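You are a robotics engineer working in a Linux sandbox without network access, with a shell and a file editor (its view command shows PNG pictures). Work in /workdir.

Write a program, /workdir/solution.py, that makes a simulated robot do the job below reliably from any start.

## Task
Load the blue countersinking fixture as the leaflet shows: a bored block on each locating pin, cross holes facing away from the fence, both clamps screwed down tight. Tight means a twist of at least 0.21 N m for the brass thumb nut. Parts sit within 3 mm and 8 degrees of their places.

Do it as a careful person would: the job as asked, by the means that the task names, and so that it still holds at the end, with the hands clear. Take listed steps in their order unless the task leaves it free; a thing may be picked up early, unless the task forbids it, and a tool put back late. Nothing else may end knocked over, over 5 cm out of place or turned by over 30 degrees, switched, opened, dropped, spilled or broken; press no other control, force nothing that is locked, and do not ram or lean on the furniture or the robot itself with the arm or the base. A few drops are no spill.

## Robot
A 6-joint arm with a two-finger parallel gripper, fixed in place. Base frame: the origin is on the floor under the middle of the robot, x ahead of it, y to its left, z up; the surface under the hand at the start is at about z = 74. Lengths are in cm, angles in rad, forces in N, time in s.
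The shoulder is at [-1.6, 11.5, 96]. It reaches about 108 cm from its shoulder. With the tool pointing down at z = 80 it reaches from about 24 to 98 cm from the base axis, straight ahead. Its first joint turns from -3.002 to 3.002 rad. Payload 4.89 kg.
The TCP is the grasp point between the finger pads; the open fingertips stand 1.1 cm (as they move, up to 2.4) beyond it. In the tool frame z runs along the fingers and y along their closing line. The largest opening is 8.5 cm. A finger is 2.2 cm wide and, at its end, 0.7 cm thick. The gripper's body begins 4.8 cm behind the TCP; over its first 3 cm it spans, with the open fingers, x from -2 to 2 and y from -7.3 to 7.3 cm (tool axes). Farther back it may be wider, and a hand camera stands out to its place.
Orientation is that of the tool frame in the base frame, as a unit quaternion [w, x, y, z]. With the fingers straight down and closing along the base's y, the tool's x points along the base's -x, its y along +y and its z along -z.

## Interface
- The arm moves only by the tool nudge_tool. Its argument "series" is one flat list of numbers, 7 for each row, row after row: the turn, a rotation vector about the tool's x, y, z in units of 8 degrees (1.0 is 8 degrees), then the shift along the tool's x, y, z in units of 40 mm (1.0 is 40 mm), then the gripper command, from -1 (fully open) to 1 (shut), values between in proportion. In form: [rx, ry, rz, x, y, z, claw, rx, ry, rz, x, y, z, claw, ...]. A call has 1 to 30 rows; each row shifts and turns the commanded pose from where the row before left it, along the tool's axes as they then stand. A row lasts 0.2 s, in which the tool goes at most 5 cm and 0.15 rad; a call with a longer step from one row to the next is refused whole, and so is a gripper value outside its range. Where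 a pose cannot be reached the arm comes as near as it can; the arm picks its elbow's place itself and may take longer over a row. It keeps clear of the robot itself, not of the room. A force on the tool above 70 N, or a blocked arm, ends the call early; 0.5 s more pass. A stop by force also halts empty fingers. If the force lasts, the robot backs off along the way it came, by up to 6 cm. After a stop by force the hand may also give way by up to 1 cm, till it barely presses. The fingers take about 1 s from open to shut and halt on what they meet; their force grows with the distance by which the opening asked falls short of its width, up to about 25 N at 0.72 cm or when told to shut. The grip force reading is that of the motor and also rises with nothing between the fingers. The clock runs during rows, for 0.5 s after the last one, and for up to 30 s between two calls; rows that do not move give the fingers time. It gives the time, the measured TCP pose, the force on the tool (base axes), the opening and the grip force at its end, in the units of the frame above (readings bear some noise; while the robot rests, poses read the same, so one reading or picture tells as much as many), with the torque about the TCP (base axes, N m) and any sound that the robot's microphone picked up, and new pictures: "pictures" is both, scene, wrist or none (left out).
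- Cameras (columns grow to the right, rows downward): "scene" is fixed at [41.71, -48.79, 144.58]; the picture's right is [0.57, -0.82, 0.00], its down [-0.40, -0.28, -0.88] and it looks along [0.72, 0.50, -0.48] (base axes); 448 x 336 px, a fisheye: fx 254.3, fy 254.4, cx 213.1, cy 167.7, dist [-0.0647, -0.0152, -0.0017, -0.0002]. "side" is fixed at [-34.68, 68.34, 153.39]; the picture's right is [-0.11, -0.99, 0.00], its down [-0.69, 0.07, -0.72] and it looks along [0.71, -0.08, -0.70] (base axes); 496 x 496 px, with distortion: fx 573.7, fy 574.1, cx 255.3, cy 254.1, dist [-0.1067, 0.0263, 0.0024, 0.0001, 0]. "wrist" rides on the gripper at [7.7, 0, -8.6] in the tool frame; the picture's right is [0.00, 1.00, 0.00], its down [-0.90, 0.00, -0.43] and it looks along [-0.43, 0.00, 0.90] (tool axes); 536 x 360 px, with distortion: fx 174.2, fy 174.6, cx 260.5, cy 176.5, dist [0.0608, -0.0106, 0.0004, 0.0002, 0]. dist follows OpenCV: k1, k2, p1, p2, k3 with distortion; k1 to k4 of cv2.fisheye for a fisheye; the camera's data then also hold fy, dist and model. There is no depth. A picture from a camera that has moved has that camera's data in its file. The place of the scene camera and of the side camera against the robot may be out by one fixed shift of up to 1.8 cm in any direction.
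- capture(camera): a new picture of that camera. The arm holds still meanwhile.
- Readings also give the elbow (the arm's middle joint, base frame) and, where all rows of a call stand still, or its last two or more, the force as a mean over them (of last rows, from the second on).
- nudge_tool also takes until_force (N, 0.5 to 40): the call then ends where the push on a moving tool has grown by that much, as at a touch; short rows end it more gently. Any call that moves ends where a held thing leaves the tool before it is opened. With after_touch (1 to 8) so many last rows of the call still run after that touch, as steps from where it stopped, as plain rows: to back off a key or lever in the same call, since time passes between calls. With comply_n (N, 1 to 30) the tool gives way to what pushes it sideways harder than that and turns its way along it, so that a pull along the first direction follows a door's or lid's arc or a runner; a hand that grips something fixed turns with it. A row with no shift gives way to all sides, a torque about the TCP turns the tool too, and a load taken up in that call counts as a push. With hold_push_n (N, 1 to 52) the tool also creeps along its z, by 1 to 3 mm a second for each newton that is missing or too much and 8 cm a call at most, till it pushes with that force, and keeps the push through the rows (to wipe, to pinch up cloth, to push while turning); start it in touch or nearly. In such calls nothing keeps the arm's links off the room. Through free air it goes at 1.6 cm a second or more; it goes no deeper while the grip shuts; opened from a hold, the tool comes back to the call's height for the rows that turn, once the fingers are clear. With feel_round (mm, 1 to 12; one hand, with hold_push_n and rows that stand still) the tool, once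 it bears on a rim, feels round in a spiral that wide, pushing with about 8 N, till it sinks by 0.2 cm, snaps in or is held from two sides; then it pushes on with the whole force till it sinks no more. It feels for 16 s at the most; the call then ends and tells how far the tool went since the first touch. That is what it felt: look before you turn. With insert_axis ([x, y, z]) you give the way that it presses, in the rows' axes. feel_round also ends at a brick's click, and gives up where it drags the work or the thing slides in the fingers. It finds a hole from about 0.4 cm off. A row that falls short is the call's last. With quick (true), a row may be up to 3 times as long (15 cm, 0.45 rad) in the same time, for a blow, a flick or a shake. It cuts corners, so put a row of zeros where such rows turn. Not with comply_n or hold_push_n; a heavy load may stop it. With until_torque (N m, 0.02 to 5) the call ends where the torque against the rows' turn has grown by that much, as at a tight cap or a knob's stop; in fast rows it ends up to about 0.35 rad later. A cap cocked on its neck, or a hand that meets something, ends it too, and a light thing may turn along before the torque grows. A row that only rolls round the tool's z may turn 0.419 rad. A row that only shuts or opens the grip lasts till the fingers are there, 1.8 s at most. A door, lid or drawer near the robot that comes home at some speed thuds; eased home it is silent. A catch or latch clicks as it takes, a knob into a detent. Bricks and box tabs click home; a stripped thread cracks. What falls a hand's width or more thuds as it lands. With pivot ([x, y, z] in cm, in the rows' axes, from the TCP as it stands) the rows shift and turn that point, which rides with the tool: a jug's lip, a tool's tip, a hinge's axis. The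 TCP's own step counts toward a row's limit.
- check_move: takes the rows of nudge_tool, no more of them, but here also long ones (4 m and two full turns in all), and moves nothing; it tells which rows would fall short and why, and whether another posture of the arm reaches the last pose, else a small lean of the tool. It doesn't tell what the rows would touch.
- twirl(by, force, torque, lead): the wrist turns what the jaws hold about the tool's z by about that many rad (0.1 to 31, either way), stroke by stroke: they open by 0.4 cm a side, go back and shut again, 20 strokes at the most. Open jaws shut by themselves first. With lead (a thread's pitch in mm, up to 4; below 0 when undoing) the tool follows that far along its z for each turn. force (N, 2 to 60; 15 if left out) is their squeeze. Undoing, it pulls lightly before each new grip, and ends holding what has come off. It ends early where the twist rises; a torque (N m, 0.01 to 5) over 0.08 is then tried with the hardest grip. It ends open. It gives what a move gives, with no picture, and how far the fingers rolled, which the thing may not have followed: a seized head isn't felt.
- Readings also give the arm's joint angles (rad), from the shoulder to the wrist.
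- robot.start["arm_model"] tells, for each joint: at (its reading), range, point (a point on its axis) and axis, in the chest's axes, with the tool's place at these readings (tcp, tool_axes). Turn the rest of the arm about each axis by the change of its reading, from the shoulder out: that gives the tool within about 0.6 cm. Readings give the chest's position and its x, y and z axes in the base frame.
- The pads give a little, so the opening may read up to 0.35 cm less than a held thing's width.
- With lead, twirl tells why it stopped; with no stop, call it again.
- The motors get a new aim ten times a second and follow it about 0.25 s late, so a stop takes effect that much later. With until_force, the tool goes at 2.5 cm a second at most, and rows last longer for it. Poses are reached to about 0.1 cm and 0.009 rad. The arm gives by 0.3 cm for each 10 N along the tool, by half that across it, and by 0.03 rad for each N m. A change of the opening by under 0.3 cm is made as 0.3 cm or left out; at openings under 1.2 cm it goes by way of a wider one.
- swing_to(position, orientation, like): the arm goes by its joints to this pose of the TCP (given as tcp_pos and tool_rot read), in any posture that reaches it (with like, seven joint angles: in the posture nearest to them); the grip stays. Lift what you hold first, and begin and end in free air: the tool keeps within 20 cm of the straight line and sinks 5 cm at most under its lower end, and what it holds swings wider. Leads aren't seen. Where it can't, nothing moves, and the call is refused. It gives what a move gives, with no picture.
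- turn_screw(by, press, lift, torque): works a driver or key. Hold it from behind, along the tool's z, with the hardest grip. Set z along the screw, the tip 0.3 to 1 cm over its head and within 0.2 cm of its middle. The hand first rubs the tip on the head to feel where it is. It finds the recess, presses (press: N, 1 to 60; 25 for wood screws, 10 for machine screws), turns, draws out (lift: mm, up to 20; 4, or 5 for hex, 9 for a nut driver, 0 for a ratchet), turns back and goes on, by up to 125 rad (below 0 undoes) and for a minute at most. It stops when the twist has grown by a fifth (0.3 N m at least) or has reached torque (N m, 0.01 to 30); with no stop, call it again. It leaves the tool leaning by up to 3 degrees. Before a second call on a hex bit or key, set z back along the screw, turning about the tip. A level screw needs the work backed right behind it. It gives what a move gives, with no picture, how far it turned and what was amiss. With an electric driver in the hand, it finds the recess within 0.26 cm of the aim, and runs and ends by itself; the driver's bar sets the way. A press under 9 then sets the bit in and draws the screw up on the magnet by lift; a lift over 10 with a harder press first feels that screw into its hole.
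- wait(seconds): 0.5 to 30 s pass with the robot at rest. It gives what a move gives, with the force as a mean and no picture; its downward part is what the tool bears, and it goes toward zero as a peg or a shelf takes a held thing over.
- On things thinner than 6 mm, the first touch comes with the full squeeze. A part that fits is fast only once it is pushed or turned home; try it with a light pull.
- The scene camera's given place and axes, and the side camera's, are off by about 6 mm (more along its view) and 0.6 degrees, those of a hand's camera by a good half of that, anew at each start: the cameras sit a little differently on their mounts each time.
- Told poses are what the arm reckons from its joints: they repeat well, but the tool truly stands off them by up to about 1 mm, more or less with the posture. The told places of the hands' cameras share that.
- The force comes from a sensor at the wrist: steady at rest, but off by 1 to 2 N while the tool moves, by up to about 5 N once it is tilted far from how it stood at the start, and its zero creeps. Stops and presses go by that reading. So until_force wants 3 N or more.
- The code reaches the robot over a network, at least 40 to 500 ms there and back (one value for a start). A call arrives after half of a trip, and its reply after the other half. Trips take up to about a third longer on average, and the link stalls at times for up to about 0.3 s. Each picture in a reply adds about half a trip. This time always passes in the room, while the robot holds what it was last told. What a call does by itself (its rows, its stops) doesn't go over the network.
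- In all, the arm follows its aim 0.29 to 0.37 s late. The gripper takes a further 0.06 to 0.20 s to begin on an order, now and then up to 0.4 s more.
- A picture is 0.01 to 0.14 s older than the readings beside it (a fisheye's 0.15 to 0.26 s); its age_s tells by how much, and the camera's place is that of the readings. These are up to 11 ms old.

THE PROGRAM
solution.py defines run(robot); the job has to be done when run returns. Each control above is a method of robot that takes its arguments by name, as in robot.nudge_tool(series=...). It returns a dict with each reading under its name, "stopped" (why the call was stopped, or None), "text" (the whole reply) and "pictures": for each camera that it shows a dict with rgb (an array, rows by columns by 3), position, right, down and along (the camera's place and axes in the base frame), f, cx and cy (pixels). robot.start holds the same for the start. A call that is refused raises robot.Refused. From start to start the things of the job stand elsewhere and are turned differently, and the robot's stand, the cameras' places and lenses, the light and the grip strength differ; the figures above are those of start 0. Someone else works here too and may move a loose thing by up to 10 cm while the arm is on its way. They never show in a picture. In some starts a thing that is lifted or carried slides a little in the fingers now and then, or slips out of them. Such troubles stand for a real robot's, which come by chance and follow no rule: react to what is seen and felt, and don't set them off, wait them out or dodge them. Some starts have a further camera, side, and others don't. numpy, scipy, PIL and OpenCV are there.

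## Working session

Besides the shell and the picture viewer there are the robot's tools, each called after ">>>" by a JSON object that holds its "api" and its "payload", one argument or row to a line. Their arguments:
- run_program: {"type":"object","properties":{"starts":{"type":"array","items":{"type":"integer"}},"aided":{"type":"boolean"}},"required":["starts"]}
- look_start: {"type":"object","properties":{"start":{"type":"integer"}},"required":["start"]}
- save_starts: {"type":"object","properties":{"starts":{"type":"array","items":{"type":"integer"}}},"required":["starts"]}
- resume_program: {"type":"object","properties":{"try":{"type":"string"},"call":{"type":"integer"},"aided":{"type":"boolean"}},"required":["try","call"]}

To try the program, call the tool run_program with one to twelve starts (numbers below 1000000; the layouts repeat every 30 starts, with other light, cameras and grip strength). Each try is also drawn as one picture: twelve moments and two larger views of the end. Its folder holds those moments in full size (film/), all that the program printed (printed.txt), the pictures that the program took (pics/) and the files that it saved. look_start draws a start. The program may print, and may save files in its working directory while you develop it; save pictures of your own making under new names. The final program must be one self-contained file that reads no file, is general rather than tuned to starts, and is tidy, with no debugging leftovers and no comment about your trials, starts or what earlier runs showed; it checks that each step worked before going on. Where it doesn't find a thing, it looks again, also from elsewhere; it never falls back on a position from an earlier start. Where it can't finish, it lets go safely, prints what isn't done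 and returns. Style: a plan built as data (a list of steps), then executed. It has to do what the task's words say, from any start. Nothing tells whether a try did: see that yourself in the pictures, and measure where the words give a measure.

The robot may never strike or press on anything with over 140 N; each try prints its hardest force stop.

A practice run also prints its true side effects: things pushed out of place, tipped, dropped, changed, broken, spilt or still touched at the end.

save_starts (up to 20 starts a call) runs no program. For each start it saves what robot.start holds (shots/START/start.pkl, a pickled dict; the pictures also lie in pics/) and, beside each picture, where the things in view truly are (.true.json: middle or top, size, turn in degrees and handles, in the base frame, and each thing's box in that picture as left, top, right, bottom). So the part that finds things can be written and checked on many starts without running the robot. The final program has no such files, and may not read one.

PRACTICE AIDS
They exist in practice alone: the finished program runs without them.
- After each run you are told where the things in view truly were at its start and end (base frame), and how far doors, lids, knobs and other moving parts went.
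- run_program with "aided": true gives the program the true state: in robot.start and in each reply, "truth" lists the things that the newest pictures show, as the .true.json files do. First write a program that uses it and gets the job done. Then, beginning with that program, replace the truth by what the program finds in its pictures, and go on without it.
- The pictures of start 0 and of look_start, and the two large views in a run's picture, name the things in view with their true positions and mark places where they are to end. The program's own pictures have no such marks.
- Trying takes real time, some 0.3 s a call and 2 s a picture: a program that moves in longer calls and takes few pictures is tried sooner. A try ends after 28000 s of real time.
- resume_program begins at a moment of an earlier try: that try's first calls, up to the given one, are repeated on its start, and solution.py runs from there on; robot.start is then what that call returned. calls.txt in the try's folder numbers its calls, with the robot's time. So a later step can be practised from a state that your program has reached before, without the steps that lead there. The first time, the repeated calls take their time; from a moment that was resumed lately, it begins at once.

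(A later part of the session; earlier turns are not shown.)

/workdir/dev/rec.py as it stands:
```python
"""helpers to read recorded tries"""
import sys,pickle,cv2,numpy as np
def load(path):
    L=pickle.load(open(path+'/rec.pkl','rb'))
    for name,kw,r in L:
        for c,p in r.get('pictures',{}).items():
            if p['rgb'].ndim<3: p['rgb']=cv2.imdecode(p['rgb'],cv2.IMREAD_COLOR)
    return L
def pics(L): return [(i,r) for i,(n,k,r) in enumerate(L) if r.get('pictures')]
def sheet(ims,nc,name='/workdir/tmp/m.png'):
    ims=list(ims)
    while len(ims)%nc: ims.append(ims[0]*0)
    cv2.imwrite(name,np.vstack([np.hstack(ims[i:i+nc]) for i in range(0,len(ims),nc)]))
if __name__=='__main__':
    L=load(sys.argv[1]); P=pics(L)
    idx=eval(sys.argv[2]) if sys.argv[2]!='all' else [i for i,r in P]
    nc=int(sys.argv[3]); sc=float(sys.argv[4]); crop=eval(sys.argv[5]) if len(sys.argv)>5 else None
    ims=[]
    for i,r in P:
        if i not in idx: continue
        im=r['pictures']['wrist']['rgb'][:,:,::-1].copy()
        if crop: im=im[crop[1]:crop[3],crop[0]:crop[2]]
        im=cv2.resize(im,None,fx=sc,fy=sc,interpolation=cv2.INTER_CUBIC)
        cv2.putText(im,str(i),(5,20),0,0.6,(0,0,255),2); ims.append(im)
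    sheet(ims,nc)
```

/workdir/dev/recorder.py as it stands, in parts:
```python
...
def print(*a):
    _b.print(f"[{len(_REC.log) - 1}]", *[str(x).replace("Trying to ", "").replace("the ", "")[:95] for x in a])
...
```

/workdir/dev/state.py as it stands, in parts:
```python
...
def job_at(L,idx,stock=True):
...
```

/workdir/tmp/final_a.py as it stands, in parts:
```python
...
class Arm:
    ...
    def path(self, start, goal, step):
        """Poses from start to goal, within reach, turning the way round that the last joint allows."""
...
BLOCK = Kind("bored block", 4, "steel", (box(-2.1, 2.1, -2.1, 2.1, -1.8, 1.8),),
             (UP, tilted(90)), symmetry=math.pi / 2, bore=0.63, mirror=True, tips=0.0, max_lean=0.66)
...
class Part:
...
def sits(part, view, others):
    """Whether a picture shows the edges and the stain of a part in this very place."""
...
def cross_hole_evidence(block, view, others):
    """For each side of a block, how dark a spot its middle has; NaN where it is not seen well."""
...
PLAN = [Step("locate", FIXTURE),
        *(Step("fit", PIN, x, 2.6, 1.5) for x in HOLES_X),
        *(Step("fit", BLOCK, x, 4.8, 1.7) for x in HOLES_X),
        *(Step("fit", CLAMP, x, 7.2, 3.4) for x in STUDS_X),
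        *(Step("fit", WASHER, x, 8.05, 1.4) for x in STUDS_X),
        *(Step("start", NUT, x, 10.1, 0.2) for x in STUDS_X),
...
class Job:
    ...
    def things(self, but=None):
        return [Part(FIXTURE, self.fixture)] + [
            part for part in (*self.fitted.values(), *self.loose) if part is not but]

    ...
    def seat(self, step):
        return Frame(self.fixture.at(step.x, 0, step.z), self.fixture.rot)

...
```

>>> {"api": "run_program", "payload": {
  "starts": [111,112,113,114,115,116,117,118,119,120,122,123]
}}

```text
start 111: the program ran to its end; ended at 805 s after 291 calls; force stops 0; side effects: none; picture: runs/025_start111/film.png
truly, at the start (base frame, cm): locating pin middle [29.4, 91.8, 76.0], turned -116.0 degrees; bored steel block middle [37.0, 92.7, 75.8], turned 136.0 degrees; locating pin middle [23.7, 72.3, 76.0], turned 123.0 degrees; bored steel block middle [22.5, 80.0, 75.8], turned 116.0 degrees; locating pin middle [32.3, 74.3, 76.0], turned 100.0 degrees; bored steel block middle [24.8, 64.8, 75.8], turned -48.0 degrees; locating pin middle [59.6, 69.8, 76.0], turned -176.0 degrees; bored steel block middle [30.1, 59.2, 75.8], turned -122.0 degrees; bridge clamp middle [40.3, 48.2, 75.0], turned 71.0 degrees; thick washer middle [66.3, 60.6, 74.2], turned -14.0 degrees; bridge clamp middle [56.1, 56.0, 75.0], turned -49.0 degrees; thick washer middle [68.9, 68.5, 74.2], turned 70.0 degrees; brass thumb nut middle [45.7, 60.1, 74.8], turned 149.0 degrees; brass thumb nut middle [56.1, 48.4, 74.8], turned 114.0 degrees; locating pin stand middle [34.4, 65.5, 75.0], turned -45.0 degrees
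truly, at the end (base frame, cm): locating pin middle [50.8, 66.9, 76.7], turned -26.0 degrees; bored steel block middle [50.8, 66.9, 78.8], turned -45.0 degrees; locating pin middle [46.0, 71.7, 76.7], turned -163.0 degrees; bored steel block middle [35.8, 81.9, 78.8], turned -45.0 degrees; locating pin middle [40.6, 77.1, 76.7], turned 169.0 degrees; bored steel block middle [40.6, 77.2, 78.8], turned -45.0 degrees; locating pin middle [35.8, 81.9, 76.7], turned -84.0 degrees; bored steel block middle [45.9, 71.7, 78.8], turned -45.0 degrees; bridge clamp middle [48.3, 69.3, 80.8], turned 135.0 degrees; thick washer middle [38.2, 79.4, 82.0], turned 60.0 degrees; bridge clamp middle [38.2, 79.5, 80.8], turned -45.0 degrees; thick washer middle [48.3, 69.3, 82.0], turned 41.0 degrees; brass thumb nut middle [48.4, 69.3, 83.1], turned -80.0 degrees; brass thumb nut middle [38.2, 79.5, 83.1], turned -115.0 degrees; locating pin stand middle [34.4, 65.5, 75.0], turned -45.0 degrees; fixture leaflet middle [57.8, 95.7, 87.3], turned -47.0 degrees

start 112: the program ran to its end; ended at 873 s after 293 calls; force stops 0; side effects: none; picture: runs/025_start112/film.png
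truly, at the start (base frame, cm): locating pin middle [41.9, 85.2, 76.0], turned -130.0 degrees; bored steel block middle [4.1, 80.0, 75.8], turned -11.0 degrees; locating pin middle [52.5, 71.1, 76.0], turned -164.0 degrees; bored steel block middle [18.4, 92.6, 75.8], turned -4.0 degrees; locating pin middle [46.0, 72.7, 76.0], turned -179.0 degrees; bored steel block middle [21.9, 61.6, 75.8], turned 131.0 degrees; locating pin middle [37.2, 51.8, 76.0], turned 131.0 degrees; bored steel block middle [9.1, 72.5, 75.8], turned 81.0 degrees; bridge clamp middle [34.8, 44.7, 75.0], turned 46.0 degrees; thick washer middle [49.9, 77.4, 74.2], turned -120.0 degrees; bridge clamp middle [48.4, 58.7, 75.0], turned -45.0 degrees; thick washer middle [44.8, 54.8, 74.2], turned 158.0 degrees; brass thumb nut middle [41.7, 46.6, 74.8], turned -161.0 degrees; brass thumb nut middle [28.4, 52.9, 74.8], turned 99.0 degrees
truly, at the end (base frame, cm): locating pin middle [38.9, 71.7, 76.7], turned -56.0 degrees; bored steel block middle [28.7, 81.9, 78.8], turned -45.0 degrees; locating pin middle [33.5, 77.0, 76.7], turned -75.0 degrees; bored steel block middle [43.7, 66.9, 78.8], turned -45.0 degrees; locating pin middle [43.7, 66.9, 76.7], turned -88.0 degrees; bored steel block middle [38.9, 71.6, 78.8], turned -44.0 degrees; locating pin middle [28.7, 81.9, 76.7], turned -138.0 degrees; bored steel block middle [33.5, 77.0, 78.8], turned -44.0 degrees; bridge clamp middle [31.0, 79.5, 80.8], turned 135.0 degrees; thick washer middle [41.3, 69.3, 82.0], turned -179.0 degrees; bridge clamp middle [41.3, 69.3, 80.8], turned 136.0 degrees; thick washer middle [31.1, 79.5, 82.0], turned -143.0 degrees; brass thumb nut middle [31.1, 79.5, 83.1], turned -29.0 degrees; brass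 thumb nut middle [41.3, 69.3, 83.1], turned -173.0 degrees; locating pin stand middle [27.4, 65.5, 75.0], turned -45.0 degrees; fixture leaflet middle [50.1, 97.1, 87.3], turned -45.0 degrees

start 113: the program ran to its end; ended at 795 s after 271 calls; force stops 0; side effects: none; picture: runs/025_start113/film.png
truly, at the start (base frame, cm): locating pin middle [65.3, -62.4, 76.0], turned 117.0 degrees; bored steel block middle [41.7, -45.7, 75.8], turned 63.0 degrees; locating pin middle [27.1, -61.7, 76.0], turned -180.0 degrees; bored steel block middle [38.2, -35.6, 75.8], turned -50.0 degrees; locating pin middle [28.8, -42.7, 76.0], turned -128.0 degrees; bored steel block middle [51.7, -57.5, 75.8], turned -18.0 degrees; locating pin middle [34.4, -46.9, 76.0], turned -28.0 degrees; bored steel block middle [18.5, -48.4, 75.8], turned -178.0 degrees; bridge clamp middle [9.8, -60.8, 75.0], turned -58.0 degrees; thick washer middle [39.1, -72.8, 74.2], turned 1.0 degrees; bridge clamp middle [15.2, -86.4, 75.0], turned 130.0 degrees; thick washer middle [15.8, -79.9, 74.2], turned -117.0 degrees; brass thumb nut middle [45.3, -65.3, 74.8], turned 12.0 degrees; brass thumb nut middle [31.8, -79.4, 74.8], turned 33.0 degrees; locating pin stand middle [23.1, -55.6, 75.0], turned -135.0 degrees
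truly, at the end (base frame, cm): locating pin middle [24.4, -72.0, 76.7], turned -150.0 degrees; bored steel block middle [29.2, -67.2, 78.8], turned -135.0 degrees; locating pin middle [39.5, -57.0, 76.7], turned 121.0 degrees; bored steel block middle [34.7, -61.8, 78.8], turned -134.0 degrees; locating pin middle [34.7, -61.8, 76.7], turned -177.0 degrees; bored steel block middle [24.5, -72.0, 78.8], turned -135.0 degrees; locating pin middle [29.3, -67.2, 76.7], turned -119.0 degrees; bored steel block middle [39.4, -57.0, 78.8], turned -135.0 degrees; bridge clamp middle [26.9, -69.5, 80.8], turned 45.0 degrees; thick washer middle [37.1, -59.4, 82.0], turned 90.0 degrees; bridge clamp middle [37.1, -59.4, 80.8], turned -134.0 degrees; thick washer middle [26.9, -69.5, 82.0], turned -133.0 degrees; brass thumb nut middle [37.1, -59.4, 83.1], turned 112.0 degrees; brass thumb nut middle [26.9, -69.6, 83.1], turned 130.0 degrees; locating pin stand middle [23.1, -55.6, 75.0], turned -135.0 degrees; fixture leaflet middle [48.8, -83.0, 87.3], turned -136.0 degrees

start 114: the program ran to its end; ended at 941 s after 358 calls; force stops 0; side effects: none; picture: runs/025_start114/film.png
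truly, at the start (base frame, cm): locating pin middle [56.2, 62.8, 76.0], turned 21.0 degrees; bored steel block middle [19.0, 70.0, 75.8], turned 132.0 degrees; locating pin middle [51.9, 63.7, 75.2], turned -48.0 degrees; bored steel block middle [9.1, 79.4, 75.8], turned 79.0 degrees; locating pin middle [37.1, 40.8, 76.0], turned 33.0 degrees; bored steel block middle [8.3, 69.1, 75.8], turned -121.0 degrees; locating pin middle [38.8, 78.1, 76.0], turned 46.0 degrees; bored steel block middle [27.7, 78.5, 75.8], turned 57.0 degrees; bridge clamp middle [62.1, 51.0, 75.0], turned -51.0 degrees; thick washer middle [47.8, 70.9, 74.2], turned 96.0 degrees; bridge clamp middle [51.5, 47.6, 75.0], turned 12.0 degrees; thick washer middle [34.7, 35.4, 74.2], turned -111.0 degrees; brass thumb nut middle [42.0, 36.4, 74.8], turned 151.0 degrees; brass thumb nut middle [47.5, 43.2, 74.8], turned 33.0 degrees; locating pin stand middle [30.9, 54.9, 75.0], turned -45.0 degrees
truly, at the end (base frame, cm): locating pin middle [32.2, 71.3, 76.7], turned 113.0 degrees; bored steel block middle [42.4, 61.1, 78.8], turned -44.0 degrees; locating pin middle [47.2, 56.3, 76.7], turned 34.0 degrees; bored steel block middle [32.3, 71.3, 78.8], turned -45.0 degrees; locating pin middle [42.4, 61.1, 76.7], turned 139.0 degrees; bored steel block middle [37.1, 66.5, 78.8], turned -45.0 degrees; locating pin middle [37.1, 66.5, 76.7], turned 118.0 degrees; bored steel block middle [47.3, 56.3, 78.8], turned -44.0 degrees; bridge clamp middle [34.7, 68.9, 80.8], turned -45.0 degrees; thick washer middle [44.9, 58.7, 82.0], turned 34.0 degrees; bridge clamp middle [44.9, 58.7, 80.8], turned -44.0 degrees; thick washer middle [34.7, 68.8, 82.0], turned -38.0 degrees; brass thumb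 nut middle [34.7, 68.9, 83.1], turned -88.0 degrees; brass thumb nut middle [44.8, 58.7, 83.1], turned 138.0 degrees; locating pin stand middle [30.9, 54.9, 75.0], turned -45.0 degrees; fixture leaflet middle [57.7, 81.7, 87.3], turned -45.0 degrees

start 115: the program ran to its end; ended at 824 s after 281 calls; force stops 0; side effects: none; picture: runs/025_start115/film.png
truly, at the start (base frame, cm): locating pin middle [42.8, 37.2, 76.0], turned 115.0 degrees; bored steel block middle [19.4, 61.9, 75.8], turned 122.0 degrees; locating pin middle [30.5, 46.8, 76.0], turned -172.0 degrees; bored steel block middle [27.8, 84.0, 75.8], turned -21.0 degrees; locating pin middle [44.3, 43.9, 76.0], turned -164.0 degrees; bored steel block middle [8.6, 69.0, 75.8], turned -109.0 degrees; locating pin middle [33.2, 40.0, 76.0], turned -178.0 degrees; bored steel block middle [35.8, 80.0, 75.8], turned 53.0 degrees; bridge clamp middle [44.1, 69.1, 75.0], turned 65.0 degrees; thick washer middle [51.0, 49.9, 74.2], turned -119.0 degrees; bridge clamp middle [51.3, 37.2, 75.0], turned -108.0 degrees; thick washer middle [25.8, 50.1, 74.2], turned -22.0 degrees; brass thumb nut middle [58.7, 47.6, 74.8], turned 44.0 degrees; brass thumb nut middle [49.9, 61.9, 74.8], turned 107.0 degrees; steel axle middle [74.7, 9.0, 78.4], turned -45.0 degrees; locating pin stand middle [30.9, 54.9, 75.0], turned -45.0 degrees
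truly, at the end (base frame, cm): locating pin middle [32.2, 71.3, 76.7], turned -146.0 degrees; bored steel block middle [47.2, 56.3, 78.8], turned -46.0 degrees; locating pin middle [37.1, 66.5, 76.7], turned -81.0 degrees; bored steel block middle [32.2, 71.3, 78.8], turned -45.0 degrees; locating pin middle [42.4, 61.1, 76.7], turned -58.0 degrees; bored steel block middle [37.0, 66.5, 78.8], turned -44.0 degrees; locating pin middle [47.2, 56.3, 76.7], turned 53.0 degrees; bored steel block middle [42.4, 61.1, 78.8], turned -45.0 degrees; bridge clamp middle [44.7, 58.7, 80.8], turned 135.0 degrees; thick washer middle [44.7, 58.7, 82.0], turned 118.0 degrees; bridge clamp middle [34.6, 68.9, 80.8], turned -45.0 degrees; thick washer middle [34.6, 68.8, 82.0], turned 34.0 degrees; brass thumb nut middle [34.6, 68.9, 83.1], turned 172.0 degrees; brass thumb nut middle [44.8, 58.7, 83.1], turned -149.0 degrees; locating pin stand middle [30.9, 54.9, 75.0], turned -45.0 degrees; fixture leaflet middle [57.7, 81.3, 87.3], turned -44.0 degrees
Trying to fit the locating pin at +10.6 cm: the arm was stopped: stopped in row 11: the held thing left the tool; the commanded pose is now the measured one

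start 116: the program ran to its end; ended at 938 s after 322 calls; force stops 0; side effects: none; picture: runs/025_start116/film.png
truly, at the start (base frame, cm): locating pin middle [43.3, 89.3, 76.0], turned -30.0 degrees; bored steel block middle [18.1, 92.5, 75.8], turned -110.0 degrees; locating pin middle [31.2, 74.4, 75.2], turned 129.0 degrees; bored steel block middle [28.2, 87.7, 75.8], turned -141.0 degrees; locating pin middle [38.0, 90.6, 76.0], turned -12.0 degrees; bored steel block middle [23.2, 67.5, 75.8], turned -126.0 degrees; locating pin middle [16.6, 72.6, 76.0], turned 105.0 degrees; bored steel block middle [32.0, 56.1, 75.8], turned -130.0 degrees; bridge clamp middle [51.9, 78.9, 75.0], turned -90.0 degrees; thick washer middle [36.8, 50.5, 74.2], turned 142.0 degrees; bridge clamp middle [53.4, 46.7, 75.0], turned -31.0 degrees; thick washer middle [51.5, 59.8, 74.2], turned -92.0 degrees; brass thumb nut middle [68.8, 62.3, 74.8], turned 75.0 degrees; brass thumb nut middle [56.8, 65.8, 74.8], turned -63.0 degrees; steel axle middle [78.3, 19.6, 78.4], turned -45.0 degrees
truly, at the end (base frame, cm): locating pin middle [45.9, 71.7, 76.7], turned -92.0 degrees; bored steel block middle [50.8, 66.9, 78.8], turned -45.0 degrees; locating pin middle [50.8, 66.9, 76.7], turned 79.0 degrees; bored steel block middle [45.9, 71.7, 78.8], turned -45.0 degrees; locating pin middle [40.6, 77.1, 76.7], turned 61.0 degrees; bored steel block middle [40.6, 77.1, 78.8], turned -45.0 degrees; locating pin middle [35.8, 81.9, 76.7], turned 162.0 degrees; bored steel block middle [35.8, 81.9, 78.8], turned -45.0 degrees; bridge clamp middle [48.4, 69.3, 80.8], turned -45.0 degrees; thick washer middle [38.3, 79.4, 82.0], turned -160.0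 degrees; bridge clamp middle [38.3, 79.5, 80.8], turned -45.0 degrees; thick washer middle [48.4, 69.3, 82.0], turned -152.0 degrees; brass thumb nut middle [38.2, 79.5, 83.1], turned -153.0 degrees; brass thumb nut middle [48.4, 69.3, 83.1], turned -104.0 degrees; locating pin stand middle [34.4, 65.5, 75.0], turned -45.0 degrees; fixture leaflet middle [61.2, 92.3, 87.3], turned -45.0 degrees

start 117: the program ran to its end; ended at 872 s after 294 calls; force stops 0; side effects: none; picture: runs/025_start117/film.png
truly, at the start (base frame, cm): locating pin middle [49.5, 52.5, 75.2], turned -139.0 degrees; bored steel block middle [24.1, 87.7, 75.8], turned -79.0 degrees; locating pin middle [36.6, 82.5, 76.0], turned -114.0 degrees; bored steel block middle [13.6, 69.7, 75.8], turned -135.0 degrees; locating pin middle [50.0, 49.3, 76.0], turned -179.0 degrees; bored steel block middle [10.1, 75.9, 75.8], turned -63.0 degrees; locating pin middle [6.3, 69.1, 76.0], turned -76.0 degrees; bored steel block middle [41.5, 74.2, 75.8], turned 150.0 degrees; bridge clamp middle [57.3, 55.3, 75.0], turned -102.0 degrees; thick washer middle [51.7, 43.3, 74.2], turned 75.0 degrees; bridge clamp middle [43.7, 45.3, 75.0], turned 173.0 degrees; thick washer middle [25.5, 51.1, 74.2], turned 125.0 degrees; brass thumb nut middle [48.6, 68.9, 74.8], turned 82.0 degrees; brass thumb nut middle [39.1, 55.7, 74.8], turned -130.0 degrees; locating pin stand middle [27.4, 58.5, 75.0], turned -45.0 degrees
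truly, at the end (base frame, cm): locating pin middle [43.7, 59.8, 76.7], turned 101.0 degrees; bored steel block middle [33.5, 70.0, 78.8], turned -44.0 degrees; locating pin middle [28.7, 74.8, 76.7], turned -38.0 degrees; bored steel block middle [43.6, 59.8, 78.8], turned -45.0 degrees; locating pin middle [33.5, 70.0, 76.7], turned -80.0 degrees; bored steel block middle [38.9, 64.6, 78.8], turned -45.0 degrees; locating pin middle [38.9, 64.6, 76.7], turned 11.0 degrees; bored steel block middle [28.7, 74.8, 78.8], turned -45.0 degrees; bridge clamp middle [31.1, 72.5, 80.8], turned -44.0 degrees; thick washer middle [31.1, 72.4, 82.0], turned 151.0 degrees; bridge clamp middle [41.2, 62.2, 80.8], turned 135.0 degrees; thick washer middle [41.3, 62.2, 82.0], turned 48.0 degrees; brass thumb nut middle [31.1, 72.4, 83.1], turned -168.0 degrees; brass thumb nut middle [41.3, 62.2, 83.1], turned -29.0 degrees; locating pin stand middle [27.4, 58.5, 75.0], turned -45.0 degrees; fixture leaflet middle [51.5, 86.8, 87.3], turned -47.0 degrees

start 118: the program ran to its end; ended at 719 s after 271 calls; force stops 0; side effects: none; picture: runs/025_start118/film.png
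truly, at the start (base frame, cm): locating pin middle [23.7, 63.6, 76.0], turned 44.0 degrees; bored steel block middle [7.2, 86.6, 75.8], turned 63.0 degrees; locating pin middle [41.5, 65.0, 76.0], turned -17.0 degrees; bored steel block middle [34.2, 74.9, 75.8], turned 100.0 degrees; locating pin middle [5.5, 69.7, 76.0], turned -24.0 degrees; bored steel block middle [5.0, 79.1, 75.8], turned 58.0 degrees; locating pin middle [24.1, 85.4, 76.0], turned -17.0 degrees; bored steel block middle [-1.9, 84.7, 75.8], turned 110.0 degrees; bridge clamp middle [0.0, 74.1, 75.0], turned -14.0 degrees; thick washer middle [33.6, 50.7, 74.2], turned 116.0 degrees; bridge clamp middle [3.3, 64.2, 75.0], turned 50.0 degrees; thick washer middle [30.4, 39.4, 74.2], turned -12.0 degrees; brass thumb nut middle [39.2, 48.3, 74.8], turned 27.0 degrees; brass thumb nut middle [43.1, 59.6, 74.8], turned 123.0 degrees; locating pin stand middle [16.8, 62.0, 75.0], turned -45.0 degrees; black air line middle [-13.0, 91.6, 74.3]
truly, at the end (base frame, cm): locating pin middle [22.9, 73.5, 76.7], turned 122.0 degrees; bored steel block middle [18.1, 78.3, 78.8], turned -44.0 degrees; locating pin middle [28.3, 68.1, 76.7], turned 74.0 degrees; bored steel block middle [33.1, 63.4, 78.8], turned -45.0 degrees; locating pin middle [18.1, 78.3, 76.7], turned 35.0 degrees; bored steel block middle [28.3, 68.1, 78.8], turned -44.0 degrees; locating pin middle [33.1, 63.3, 76.7], turned 56.0 degrees; bored steel block middle [22.9, 73.5, 78.8], turned -45.0 degrees; bridge clamp middle [20.5, 76.0, 80.8], turned -44.0 degrees; thick washer middle [30.8, 65.7, 82.0], turned 86.0 degrees; bridge clamp middle [30.7, 65.8, 80.8], turned -45.0 degrees; thick washer middle [20.5, 76.0, 82.0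], turned 47.0 degrees; brass thumb nut middle [20.5, 75.9, 83.1], turned 152.0 degrees; brass thumb nut middle [30.7, 65.8, 83.1], turned -144.0 degrees; locating pin stand middle [16.8, 62.0, 75.0], turned -45.0 degrees; fixture leaflet middle [43.5, 88.8, 87.3], turned -45.0 degrees

start 119: the program ran to its end; ended at 1183 s after 380 calls; force stops 0; side effects: none; picture: runs/025_start119/film.png
truly, at the start (base frame, cm): locating pin middle [34.4, 87.1, 76.0], turned -121.0 degrees; bored steel block middle [2.3, 82.6, 75.8], turned 124.0 degrees; locating pin middle [24.9, 89.8, 76.0], turned -175.0 degrees; bored steel block middle [10.8, 92.4, 75.8], turned -134.0 degrees; locating pin middle [16.1, 76.1, 76.0], turned -168.0 degrees; bored steel block middle [-8.9, 91.7, 75.8], turned 139.0 degrees; locating pin middle [24.8, 70.3, 75.2], turned -50.0 degrees; bored steel block middle [8.0, 69.1, 75.8], turned -43.0 degrees; bridge clamp middle [25.5, 48.1, 75.0], turned 146.0 degrees; thick washer middle [37.6, 55.7, 74.2], turned -106.0 degrees; bridge clamp middle [35.3, 49.3, 75.0], turned 152.0 degrees; thick washer middle [29.6, 56.8, 74.2], turned -2.0 degrees; brass thumb nut middle [28.3, 84.4, 74.8], turned -4.0 degrees; brass thumb nut middle [12.9, 61.3, 74.8], turned 45.0 degrees
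truly, at the end (base frame, cm): locating pin middle [22.9, 80.6, 76.7], turned -46.0 degrees; bored steel block middle [22.9, 80.6, 78.8], turned -44.0 degrees; locating pin middle [28.3, 75.2, 76.7], turned -118.0 degrees; bored steel block middle [33.1, 70.5, 78.8], turned -44.0 degrees; locating pin middle [18.1, 85.4, 76.7], turned -114.0 degrees; bored steel block middle [28.3, 75.2, 78.8], turned -44.0 degrees; locating pin middle [33.1, 70.4, 76.7], turned 102.0 degrees; bored steel block middle [18.1, 85.4, 78.8], turned -44.0 degrees; bridge clamp middle [20.4, 83.0, 80.8], turned 136.0 degrees; thick washer middle [20.5, 82.9, 82.0], turned -153.0 degrees; bridge clamp middle [30.6, 72.8, 80.8], turned 136.0 degrees; thick washer middle [30.6, 72.8, 82.0], turned -87.0 degrees; brass thumb nut middle [30.7, 72.8, 83.1], turned 108.0 degrees; brass thumb nut middle [20.5, 83.0, 83.1], turned 138.0 degrees; locating pin stand middle [16.7, 69.1, 75.0], turned -45.0 degrees; fixture leaflet middle [44.5, 95.3, 87.3], turned -45.0 degrees
Trying to fit the washer at +7.2 cm: the arm was stopped: stopped in row 4: the held thing left the tool; the commanded pose is now the measured one

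start 120: the program ran to its end; ended at 992 s after 326 calls; force stops 0; side effects: none; picture: runs/025_start120/film.png
truly, at the start (base frame, cm): locating pin middle [55.9, 51.2, 76.0], turned -109.0 degrees; bored steel block middle [24.0, 88.9, 75.8], turned 87.0 degrees; locating pin middle [23.3, 73.3, 76.0], turned -13.0 degrees; bored steel block middle [17.2, 63.7, 75.8], turned -22.0 degrees; locating pin middle [43.7, 72.7, 75.2], turned -41.0 degrees; bored steel block middle [23.7, 52.0, 75.8], turned 51.0 degrees; locating pin middle [10.8, 77.8, 76.0], turned 125.0 degrees; bored steel block middle [32.7, 81.7, 75.8], turned -160.0 degrees; bridge clamp middle [75.6, 54.1, 75.0], turned -108.0 degrees; thick washer middle [63.5, 55.7, 74.2], turned 41.0 degrees; bridge clamp middle [40.6, 33.1, 75.0], turned 41.0 degrees; thick washer middle [28.8, 43.1, 74.2], turned -170.0 degrees; brass thumb nut middle [56.5, 62.1, 74.8], turned 36.0 degrees; brass thumb nut middle [51.8, 37.3, 74.8], turned -20.0 degrees; steel axle middle [74.7, 9.0, 78.4], turned -45.0 degrees; flanged bush middle [79.7, 16.1, 76.3], turned -45.0 degrees
truly, at the end (base frame, cm): locating pin middle [32.2, 71.3, 76.7], turned -9.0 degrees; bored steel block middle [47.3, 56.3, 78.8], turned -45.0 degrees; locating pin middle [37.1, 66.5, 76.7], turned 63.0 degrees; bored steel block middle [32.3, 71.3, 78.8], turned -44.0 degrees; locating pin middle [47.3, 56.3, 76.7], turned 79.0 degrees; bored steel block middle [37.0, 66.5, 78.8], turned -45.0 degrees; locating pin middle [42.4, 61.1, 76.7], turned 106.0 degrees; bored steel block middle [42.4, 61.1, 78.8], turned -45.0 degrees; bridge clamp middle [44.9, 58.7, 80.8], turned -44.0 degrees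; thick washer middle [44.9, 58.7, 82.0], turned 54.0 degrees; bridge clamp middle [34.6, 68.9, 80.8], turned 136.0 degrees; thick washer middle [34.6, 68.9, 82.0], turned -156.0 degrees; brass thumb nut middle [44.8, 58.7, 83.1], turned 140.0 degrees; brass thumb nut middle [34.6, 68.9, 83.1], turned 108.0 degrees; locating pin stand middle [30.9, 54.9, 75.0], turned -45.0 degrees; fixture leaflet middle [56.8, 83.2, 87.3], turned -45.0 degrees
Trying to fit the locating pin at -3.8 cm: the locating pin was not gripped

start 122: the program ran to its end; ended at 995 s after 337 calls; force stops 0; side effects: none; picture: runs/025_start122/film.png
truly, at the start (base frame, cm): locating pin middle [42.8, 77.1, 76.0], turned -116.0 degrees; bored steel block middle [11.6, 66.8, 75.8], turned -11.0 degrees; locating pin middle [31.8, 94.8, 76.0], turned 115.0 degrees; bored steel block middle [2.5, 90.7, 75.8], turned -95.0 degrees; locating pin middle [11.2, 84.0, 76.0], turned -66.0 degrees; bored steel block middle [22.9, 97.7, 75.8], turned -27.0 degrees; locating pin middle [40.7, 58.5, 76.0], turned 111.0 degrees; bored steel block middle [23.4, 58.4, 75.8], turned -132.0 degrees; bridge clamp middle [2.5, 80.4, 75.0], turned 14.0 degrees; thick washer middle [38.0, 66.0, 74.2], turned -170.0 degrees; bridge clamp middle [32.3, 69.2, 75.0], turned -69.0 degrees; thick washer middle [34.8, 52.5, 74.2], turned -43.0 degrees; brass thumb nut middle [15.9, 61.9, 74.8], turned -111.0 degrees; brass thumb nut middle [46.0, 69.8, 74.8], turned -96.0 degrees
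truly, at the end (base frame, cm): locating pin middle [31.8, 78.8, 76.7], turned -29.0 degrees; bored steel block middle [26.5, 84.2, 78.8], turned -44.0 degrees; locating pin middle [36.6, 73.9, 76.7], turned -124.0 degrees; bored steel block middle [21.6, 89.0, 78.8], turned -44.0 degrees; locating pin middle [21.6, 89.0, 76.7], turned -10.0 degrees; bored steel block middle [36.6, 73.9, 78.8], turned -44.0 degrees; locating pin middle [26.5, 84.1, 76.7], turned -167.0 degrees; bored steel block middle [31.8, 78.8, 78.8], turned -45.0 degrees; bridge clamp middle [24.1, 86.5, 80.8], turned -44.0 degrees; thick washer middle [34.3, 76.4, 82.0], turned 85.0 degrees; bridge clamp middle [34.2, 76.5, 80.8], turned -45.0 degrees; thick washer middle [24.1, 86.6, 82.0], turned 14.0 degrees; brass thumb nut middle [34.2, 76.4, 83.1], turned 127.0 degrees; brass thumb nut middle [24.0, 86.5, 83.1], turned 43.0 degrees; locating pin stand middle [20.4, 72.7, 75.0], turned -44.0 degrees; fixture leaflet middle [52.1, 95.4, 87.3], turned -45.0 degrees
Trying to start the thumb nut at -7.2 cm: the arm was stopped: stopped in row 9: the held thing left the tool; the commanded pose is now the measured one
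Trying to start the thumb nut at -7.2 cm: the arm was stopped: stopped in row 4: the held thing left the tool; the commanded pose is now the measured one

start 123: the program ran to its end; ended at 1152 s after 376 calls; force stops 0; side effects: none; picture: runs/025_start123/film.png
truly, at the start (base frame, cm): locating pin middle [31.9, 58.6, 76.0], turned 92.0 degrees; bored steel block middle [28.8, 97.9, 75.8], turned 66.0 degrees; locating pin middle [8.6, 82.2, 76.0], turned 28.0 degrees; bored steel block middle [18.7, 83.1, 75.8], turned 44.0 degrees; locating pin middle [34.7, 90.6, 75.2], turned -143.0 degrees; bored steel block middle [13.4, 90.8, 75.8], turned 21.0 degrees; locating pin middle [54.4, 52.9, 76.0], turned 98.0 degrees; bored steel block middle [13.2, 75.4, 75.8], turned 35.0 degrees; bridge clamp middle [24.1, 73.8, 75.0], turned -158.0 degrees; thick washer middle [49.9, 78.8, 74.2], turned 129.0 degrees; bridge clamp middle [35.6, 51.8, 75.0], turned -124.0 degrees; thick washer middle [48.6, 49.7, 74.2], turned 38.0 degrees; brass thumb nut middle [53.9, 59.6, 74.8], turned 151.0 degrees; brass thumb nut middle [56.0, 69.4, 74.8], turned 64.0 degrees; locating pin stand middle [34.4, 65.5, 75.0], turned -45.0 degrees
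truly, at the end (base frame, cm): locating pin middle [35.8, 81.9, 76.7], turned -179.0 degrees; bored steel block middle [50.8, 66.9, 78.8], turned -44.0 degrees; locating pin middle [46.0, 71.7, 76.7], turned 86.0 degrees; bored steel block middle [35.8, 81.9, 78.8], turned -45.0 degrees; locating pin middle [50.8, 66.9, 76.7], turned 125.0 degrees; bored steel block middle [40.6, 77.1, 78.8], turned -45.0 degrees; locating pin middle [40.6, 77.1, 76.7], turned -156.0 degrees; bored steel block middle [46.0, 71.7, 78.8], turned -44.0 degrees; bridge clamp middle [48.4, 69.4, 80.8], turned 136.0 degrees; thick washer middle [48.3, 69.3, 82.0], turned 72.0 degrees; bridge clamp middle [38.2, 79.5, 80.8], turned -45.0 degrees; thick washer middle [38.2, 79.5, 82.0], turned 109.0 degrees; brass thumb nut middle [38.2, 79.5, 83.1], turned -150.0 degrees; brass thumb nut middle [48.4, 69.3, 83.1], turned 163.0 degrees; locating pin stand middle [34.4, 65.5, 75.0], turned -45.0 degrees; fixture leaflet middle [65.6, 88.0, 87.3], turned -42.0 degrees
Trying to fit the locating pin at -10.6 cm: the locating pin is no longer where it was
Trying to fit the clamp at +7.2 cm: the arm was stopped: stopped in row 4: the held thing left the tool; the commanded pose is now the measured one
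```

```bash
cd /workdir; ls runs/025_start122; ls runs/025_start122/film runs/025_start122/pics | head -30; tail -12 runs/025_start122/calls.txt | cut -c1-260; ls runs/025_start122/pics | tail -4
```

```text
calls.txt
film
film.png
pics
printed.txt
solution.py
runs/025_start122/film:
00_0s.png
01_40s.png
02_76s.png
03_120s.png
04_174s.png
05_225s.png
06_319s.png
07_395s.png
08_555s.png
09_770s.png
10_855s.png
11_995s.png

runs/025_start122/pics:
000_scene.json
000_scene.png
000_side.json
000_side.png
000_wrist.json
000_wrist.png
001_wrist.json
001_wrist.png
002_wrist.json
002_wrist.png
004_wrist.json
004_wrist.png
005_wrist.json
005_wrist.png
006_wrist.json
326 975.4 s nudge_tool
327 976.8 s nudge_tool
328 978.2 s nudge_tool
329 979.6 s nudge_tool
330 981.0 s nudge_tool
331 982.4 s nudge_tool
332 983.8 s nudge_tool
333 985.2 s nudge_tool
334 986.6 s nudge_tool
335 991.8 s nudge_tool
336 993.3 s nudge_tool
337 994.7 s nudge_tool
331_wrist.json
331_wrist.png
387_wrist.json
387_wrist.png
```

```bash
cd /workdir; python3 - <<'EOF'
import glob,cv2,numpy as np
tiles=[]
for d in sorted(glob.glob('runs/025_*')):
    p=sorted(glob.glob(d+'/pics/*wrist.png'))[-1]
    im=cv2.imread(p)[40:180,120:400]
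    im=cv2.resize(im[::-1,::-1],None,fx=1.6,fy=1.6,interpolation=cv2.INTER_CUBIC)
    cv2.putText(im,d[-3:],(4,16),0,0.55,(0,255,255),2)
    tiles.append(im)
cv2.imwrite('tmp/ends025.png',np.vstack([np.hstack(tiles[i:i+3]) for i in range(0,12,3)]))
EOF
```

```text
(no output)
```

View /workdir/tmp/ends025.png

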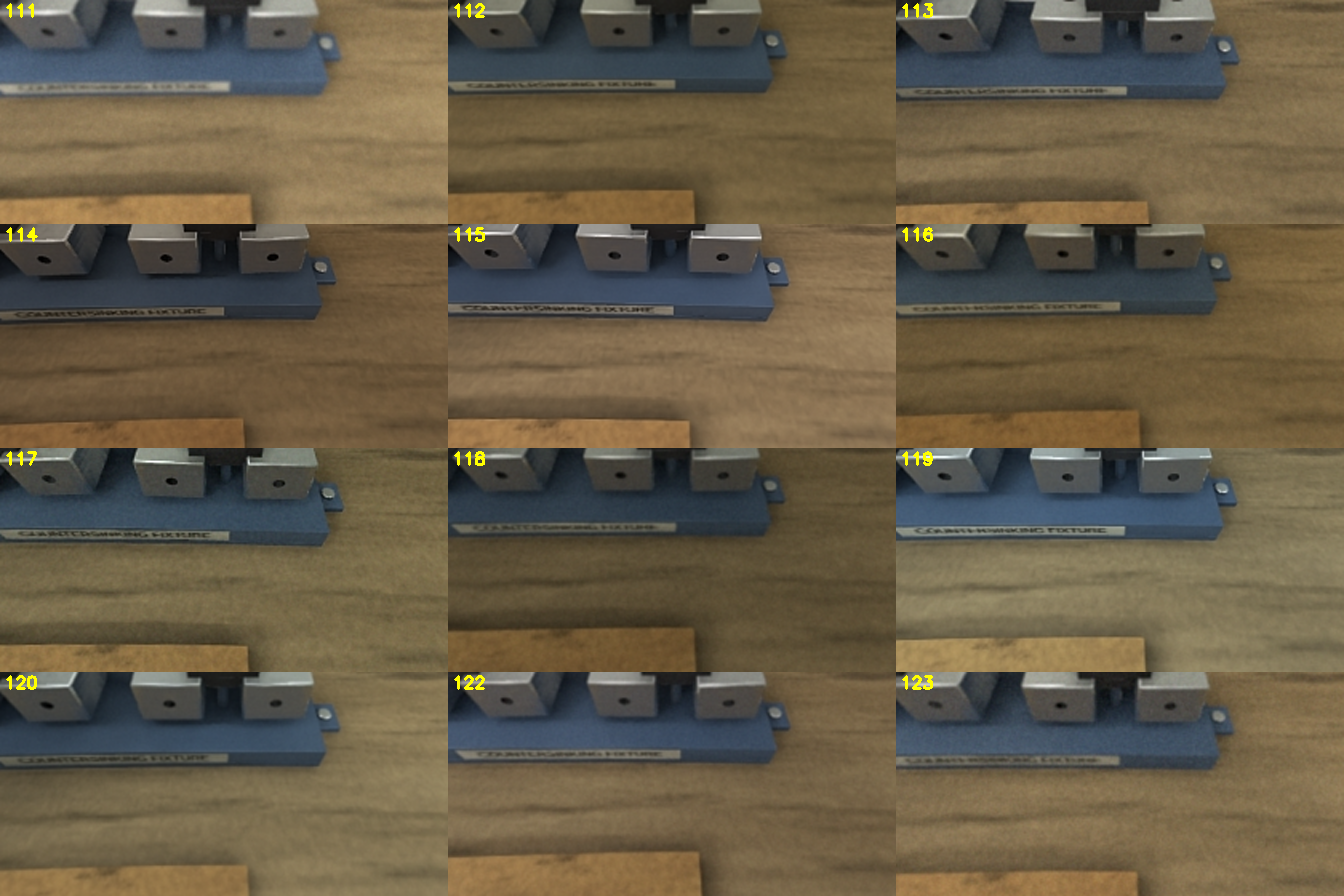

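```bash
cd /workdir; cat > tmp/t14.py <<'EOF'
import sys,glob; sys.path[:0]=['/workdir/dev','/workdir/tmp']
from state import *
from multiprocessing import Pool
def one(d):
    try: L=pickle.load(open(d+'/rec.pkl','rb'))
    except Exception: return []
    out=[]; names=[str(s) for s in PLAN]
    for i,(n,k,r) in enumerate(L):
        if 'inspect' in r.get('_stack',[]) and r['pictures'] and 'block' in r['_step'] and r['_step'] in names:
            job=job_at(L,[i],stock=False); step=job.step; view=job.views[0]
            part=Part(BLOCK,job.seat(step))
            others=[t for t in job.things()]
            if sits(part,view,others):
                out.append((d[-12:],i,cross_hole_evidence(part,view,others)))
    return out
if __name__=='__main__':
    R=sum(Pool(6).map(one,sorted(glob.glob('/workdir/runs/0[12][0-9]_*'))[-110:]),[])
    E=np.array([e for _,_,e in R]); print(len(R),'nan per side',np.isnan(E).sum(0))
    print('front pct',np.nanpercentile(E[:,3],[0,1,5,50,100]))
    for d,i,e in sorted(R,key=lambda r:np.nan_to_num(r[2][3],nan=9))[:5]: print(d,i,e)
EOF
time python3 tmp/t14.py
```

```text
multiprocessing.pool.RemoteTraceback: 
"""
Traceback (most recent call last):
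  File "/workdir/tmp/t14.py", line 10, in one
    job=job_at(L,[i],stock=False); step=job.step; view=job.views[0]
  File "/workdir/dev/state.py", line 24, in job_at
    job.views=[View(L[i][2],job.mount) for i in idx]
               ~~~~^^^^^^^^^^^^^^^^^^^
  File "/workdir/tmp/lib.py", line 402, in __init__
    self.stains = self.sort_colours()
                  ~~~~~~~~~~~~~~~~~^^
  File "/workdir/tmp/lib.py", line 413, in sort_colours
    red, green, blue = cv2.split(np.log(cv2.GaussianBlur(self.rgb, (0, 0), 0.7) + 3))
    ^^^^^^^^^^^^^^^^
ValueError: not enough values to unpack (expected 3, got 1)
"""

The above exception was the direct cause of the following exception:

Traceback (most recent call last):
  File "/workdir/tmp/t14.py", line 17, in <module>
    R=sum(Pool(6).map(one,sorted(glob.glob('/workdir/runs/0[12][0-9]_*'))[-110:]),[])
          ~~~~~~~~~~~^^^^^^^^^^^^^^^^^^^^^^^^^^^^^^^^^^^^^^^^^^^^^^^^^^^^^^^^^^^^
ValueError: not enough values to unpack (expected 3, got 1)

real	0m1.386s
user	0m1.264s
sys	0m0.555s
```

```bash
cd /workdir; cat dev/rec.py; sed -i "s|try: L=pickle.load(open(d+'/rec.pkl','rb'))|try: L=load(d.split('/')[-1])|" tmp/t14.py; time python3 tmp/t14.py
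```

```text
"""helpers to read recorded tries"""
import sys,pickle,cv2,numpy as np
def load(path):
    L=pickle.load(open(path+'/rec.pkl','rb'))
    for name,kw,r in L:
        for c,p in r.get('pictures',{}).items():
            if p['rgb'].ndim<3: p['rgb']=cv2.imdecode(p['rgb'],cv2.IMREAD_COLOR)
    return L
def pics(L): return [(i,r) for i,(n,k,r) in enumerate(L) if r.get('pictures')]
def sheet(ims,nc,name='/workdir/tmp/m.png'):
    ims=list(ims)
    while len(ims)%nc: ims.append(ims[0]*0)
    cv2.imwrite(name,np.vstack([np.hstack(ims[i:i+nc]) for i in range(0,len(ims),nc)]))
if __name__=='__main__':
    L=load(sys.argv[1]); P=pics(L)
    idx=eval(sys.argv[2]) if sys.argv[2]!='all' else [i for i,r in P]
    nc=int(sys.argv[3]); sc=float(sys.argv[4]); crop=eval(sys.argv[5]) if len(sys.argv)>5 else None
    ims=[]
    for i,r in P:
        if i not in idx: continue
        im=r['pictures']['wrist']['rgb'][:,:,::-1].copy()
        if crop: im=im[crop[1]:crop[3],crop[0]:crop[2]]
        im=cv2.resize(im,None,fx=sc,fy=sc,interpolation=cv2.INTER_CUBIC)
        cv2.putText(im,str(i),(5,20),0,0.6,(0,0,255),2); ims.append(im)
    sheet(ims,nc)
0 nan per side 0Traceback (most recent call last):
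  File "/workdir/tmp/t14.py", line 19, in <module>
    print('front pct',np.nanpercentile(E[:,3],[0,1,5,50,100]))
                                       ~^^^^^
IndexError: too many indices for array: array is 1-dimensional, but 2 were indexed

real	0m0.469s
user	0m0.583s
sys	0m0.061s
```

```bash
cd /workdir; sed -i "s|try: L=load(d.split('/')\[-1\])|try: L=load(d)|; s|except Exception: return|except FileNotFoundError: return|" tmp/t14.py; time python3 tmp/t14.py
```

```text
336 nan per side [336 336 336   0]
front pct [0.2  0.35 0.41 0.57 0.92]
/015_start11 131 [nan nan nan 0.2]
/015_start11 143 [ nan  nan  nan 0.24]
/021_start55 74 [ nan  nan  nan 0.33]
/016_start23 206 [ nan  nan  nan 0.34]
/021_start45 126 [ nan  nan  nan 0.36]
real	0m27.885s
user	0m51.121s
sys	0m3.425s
```

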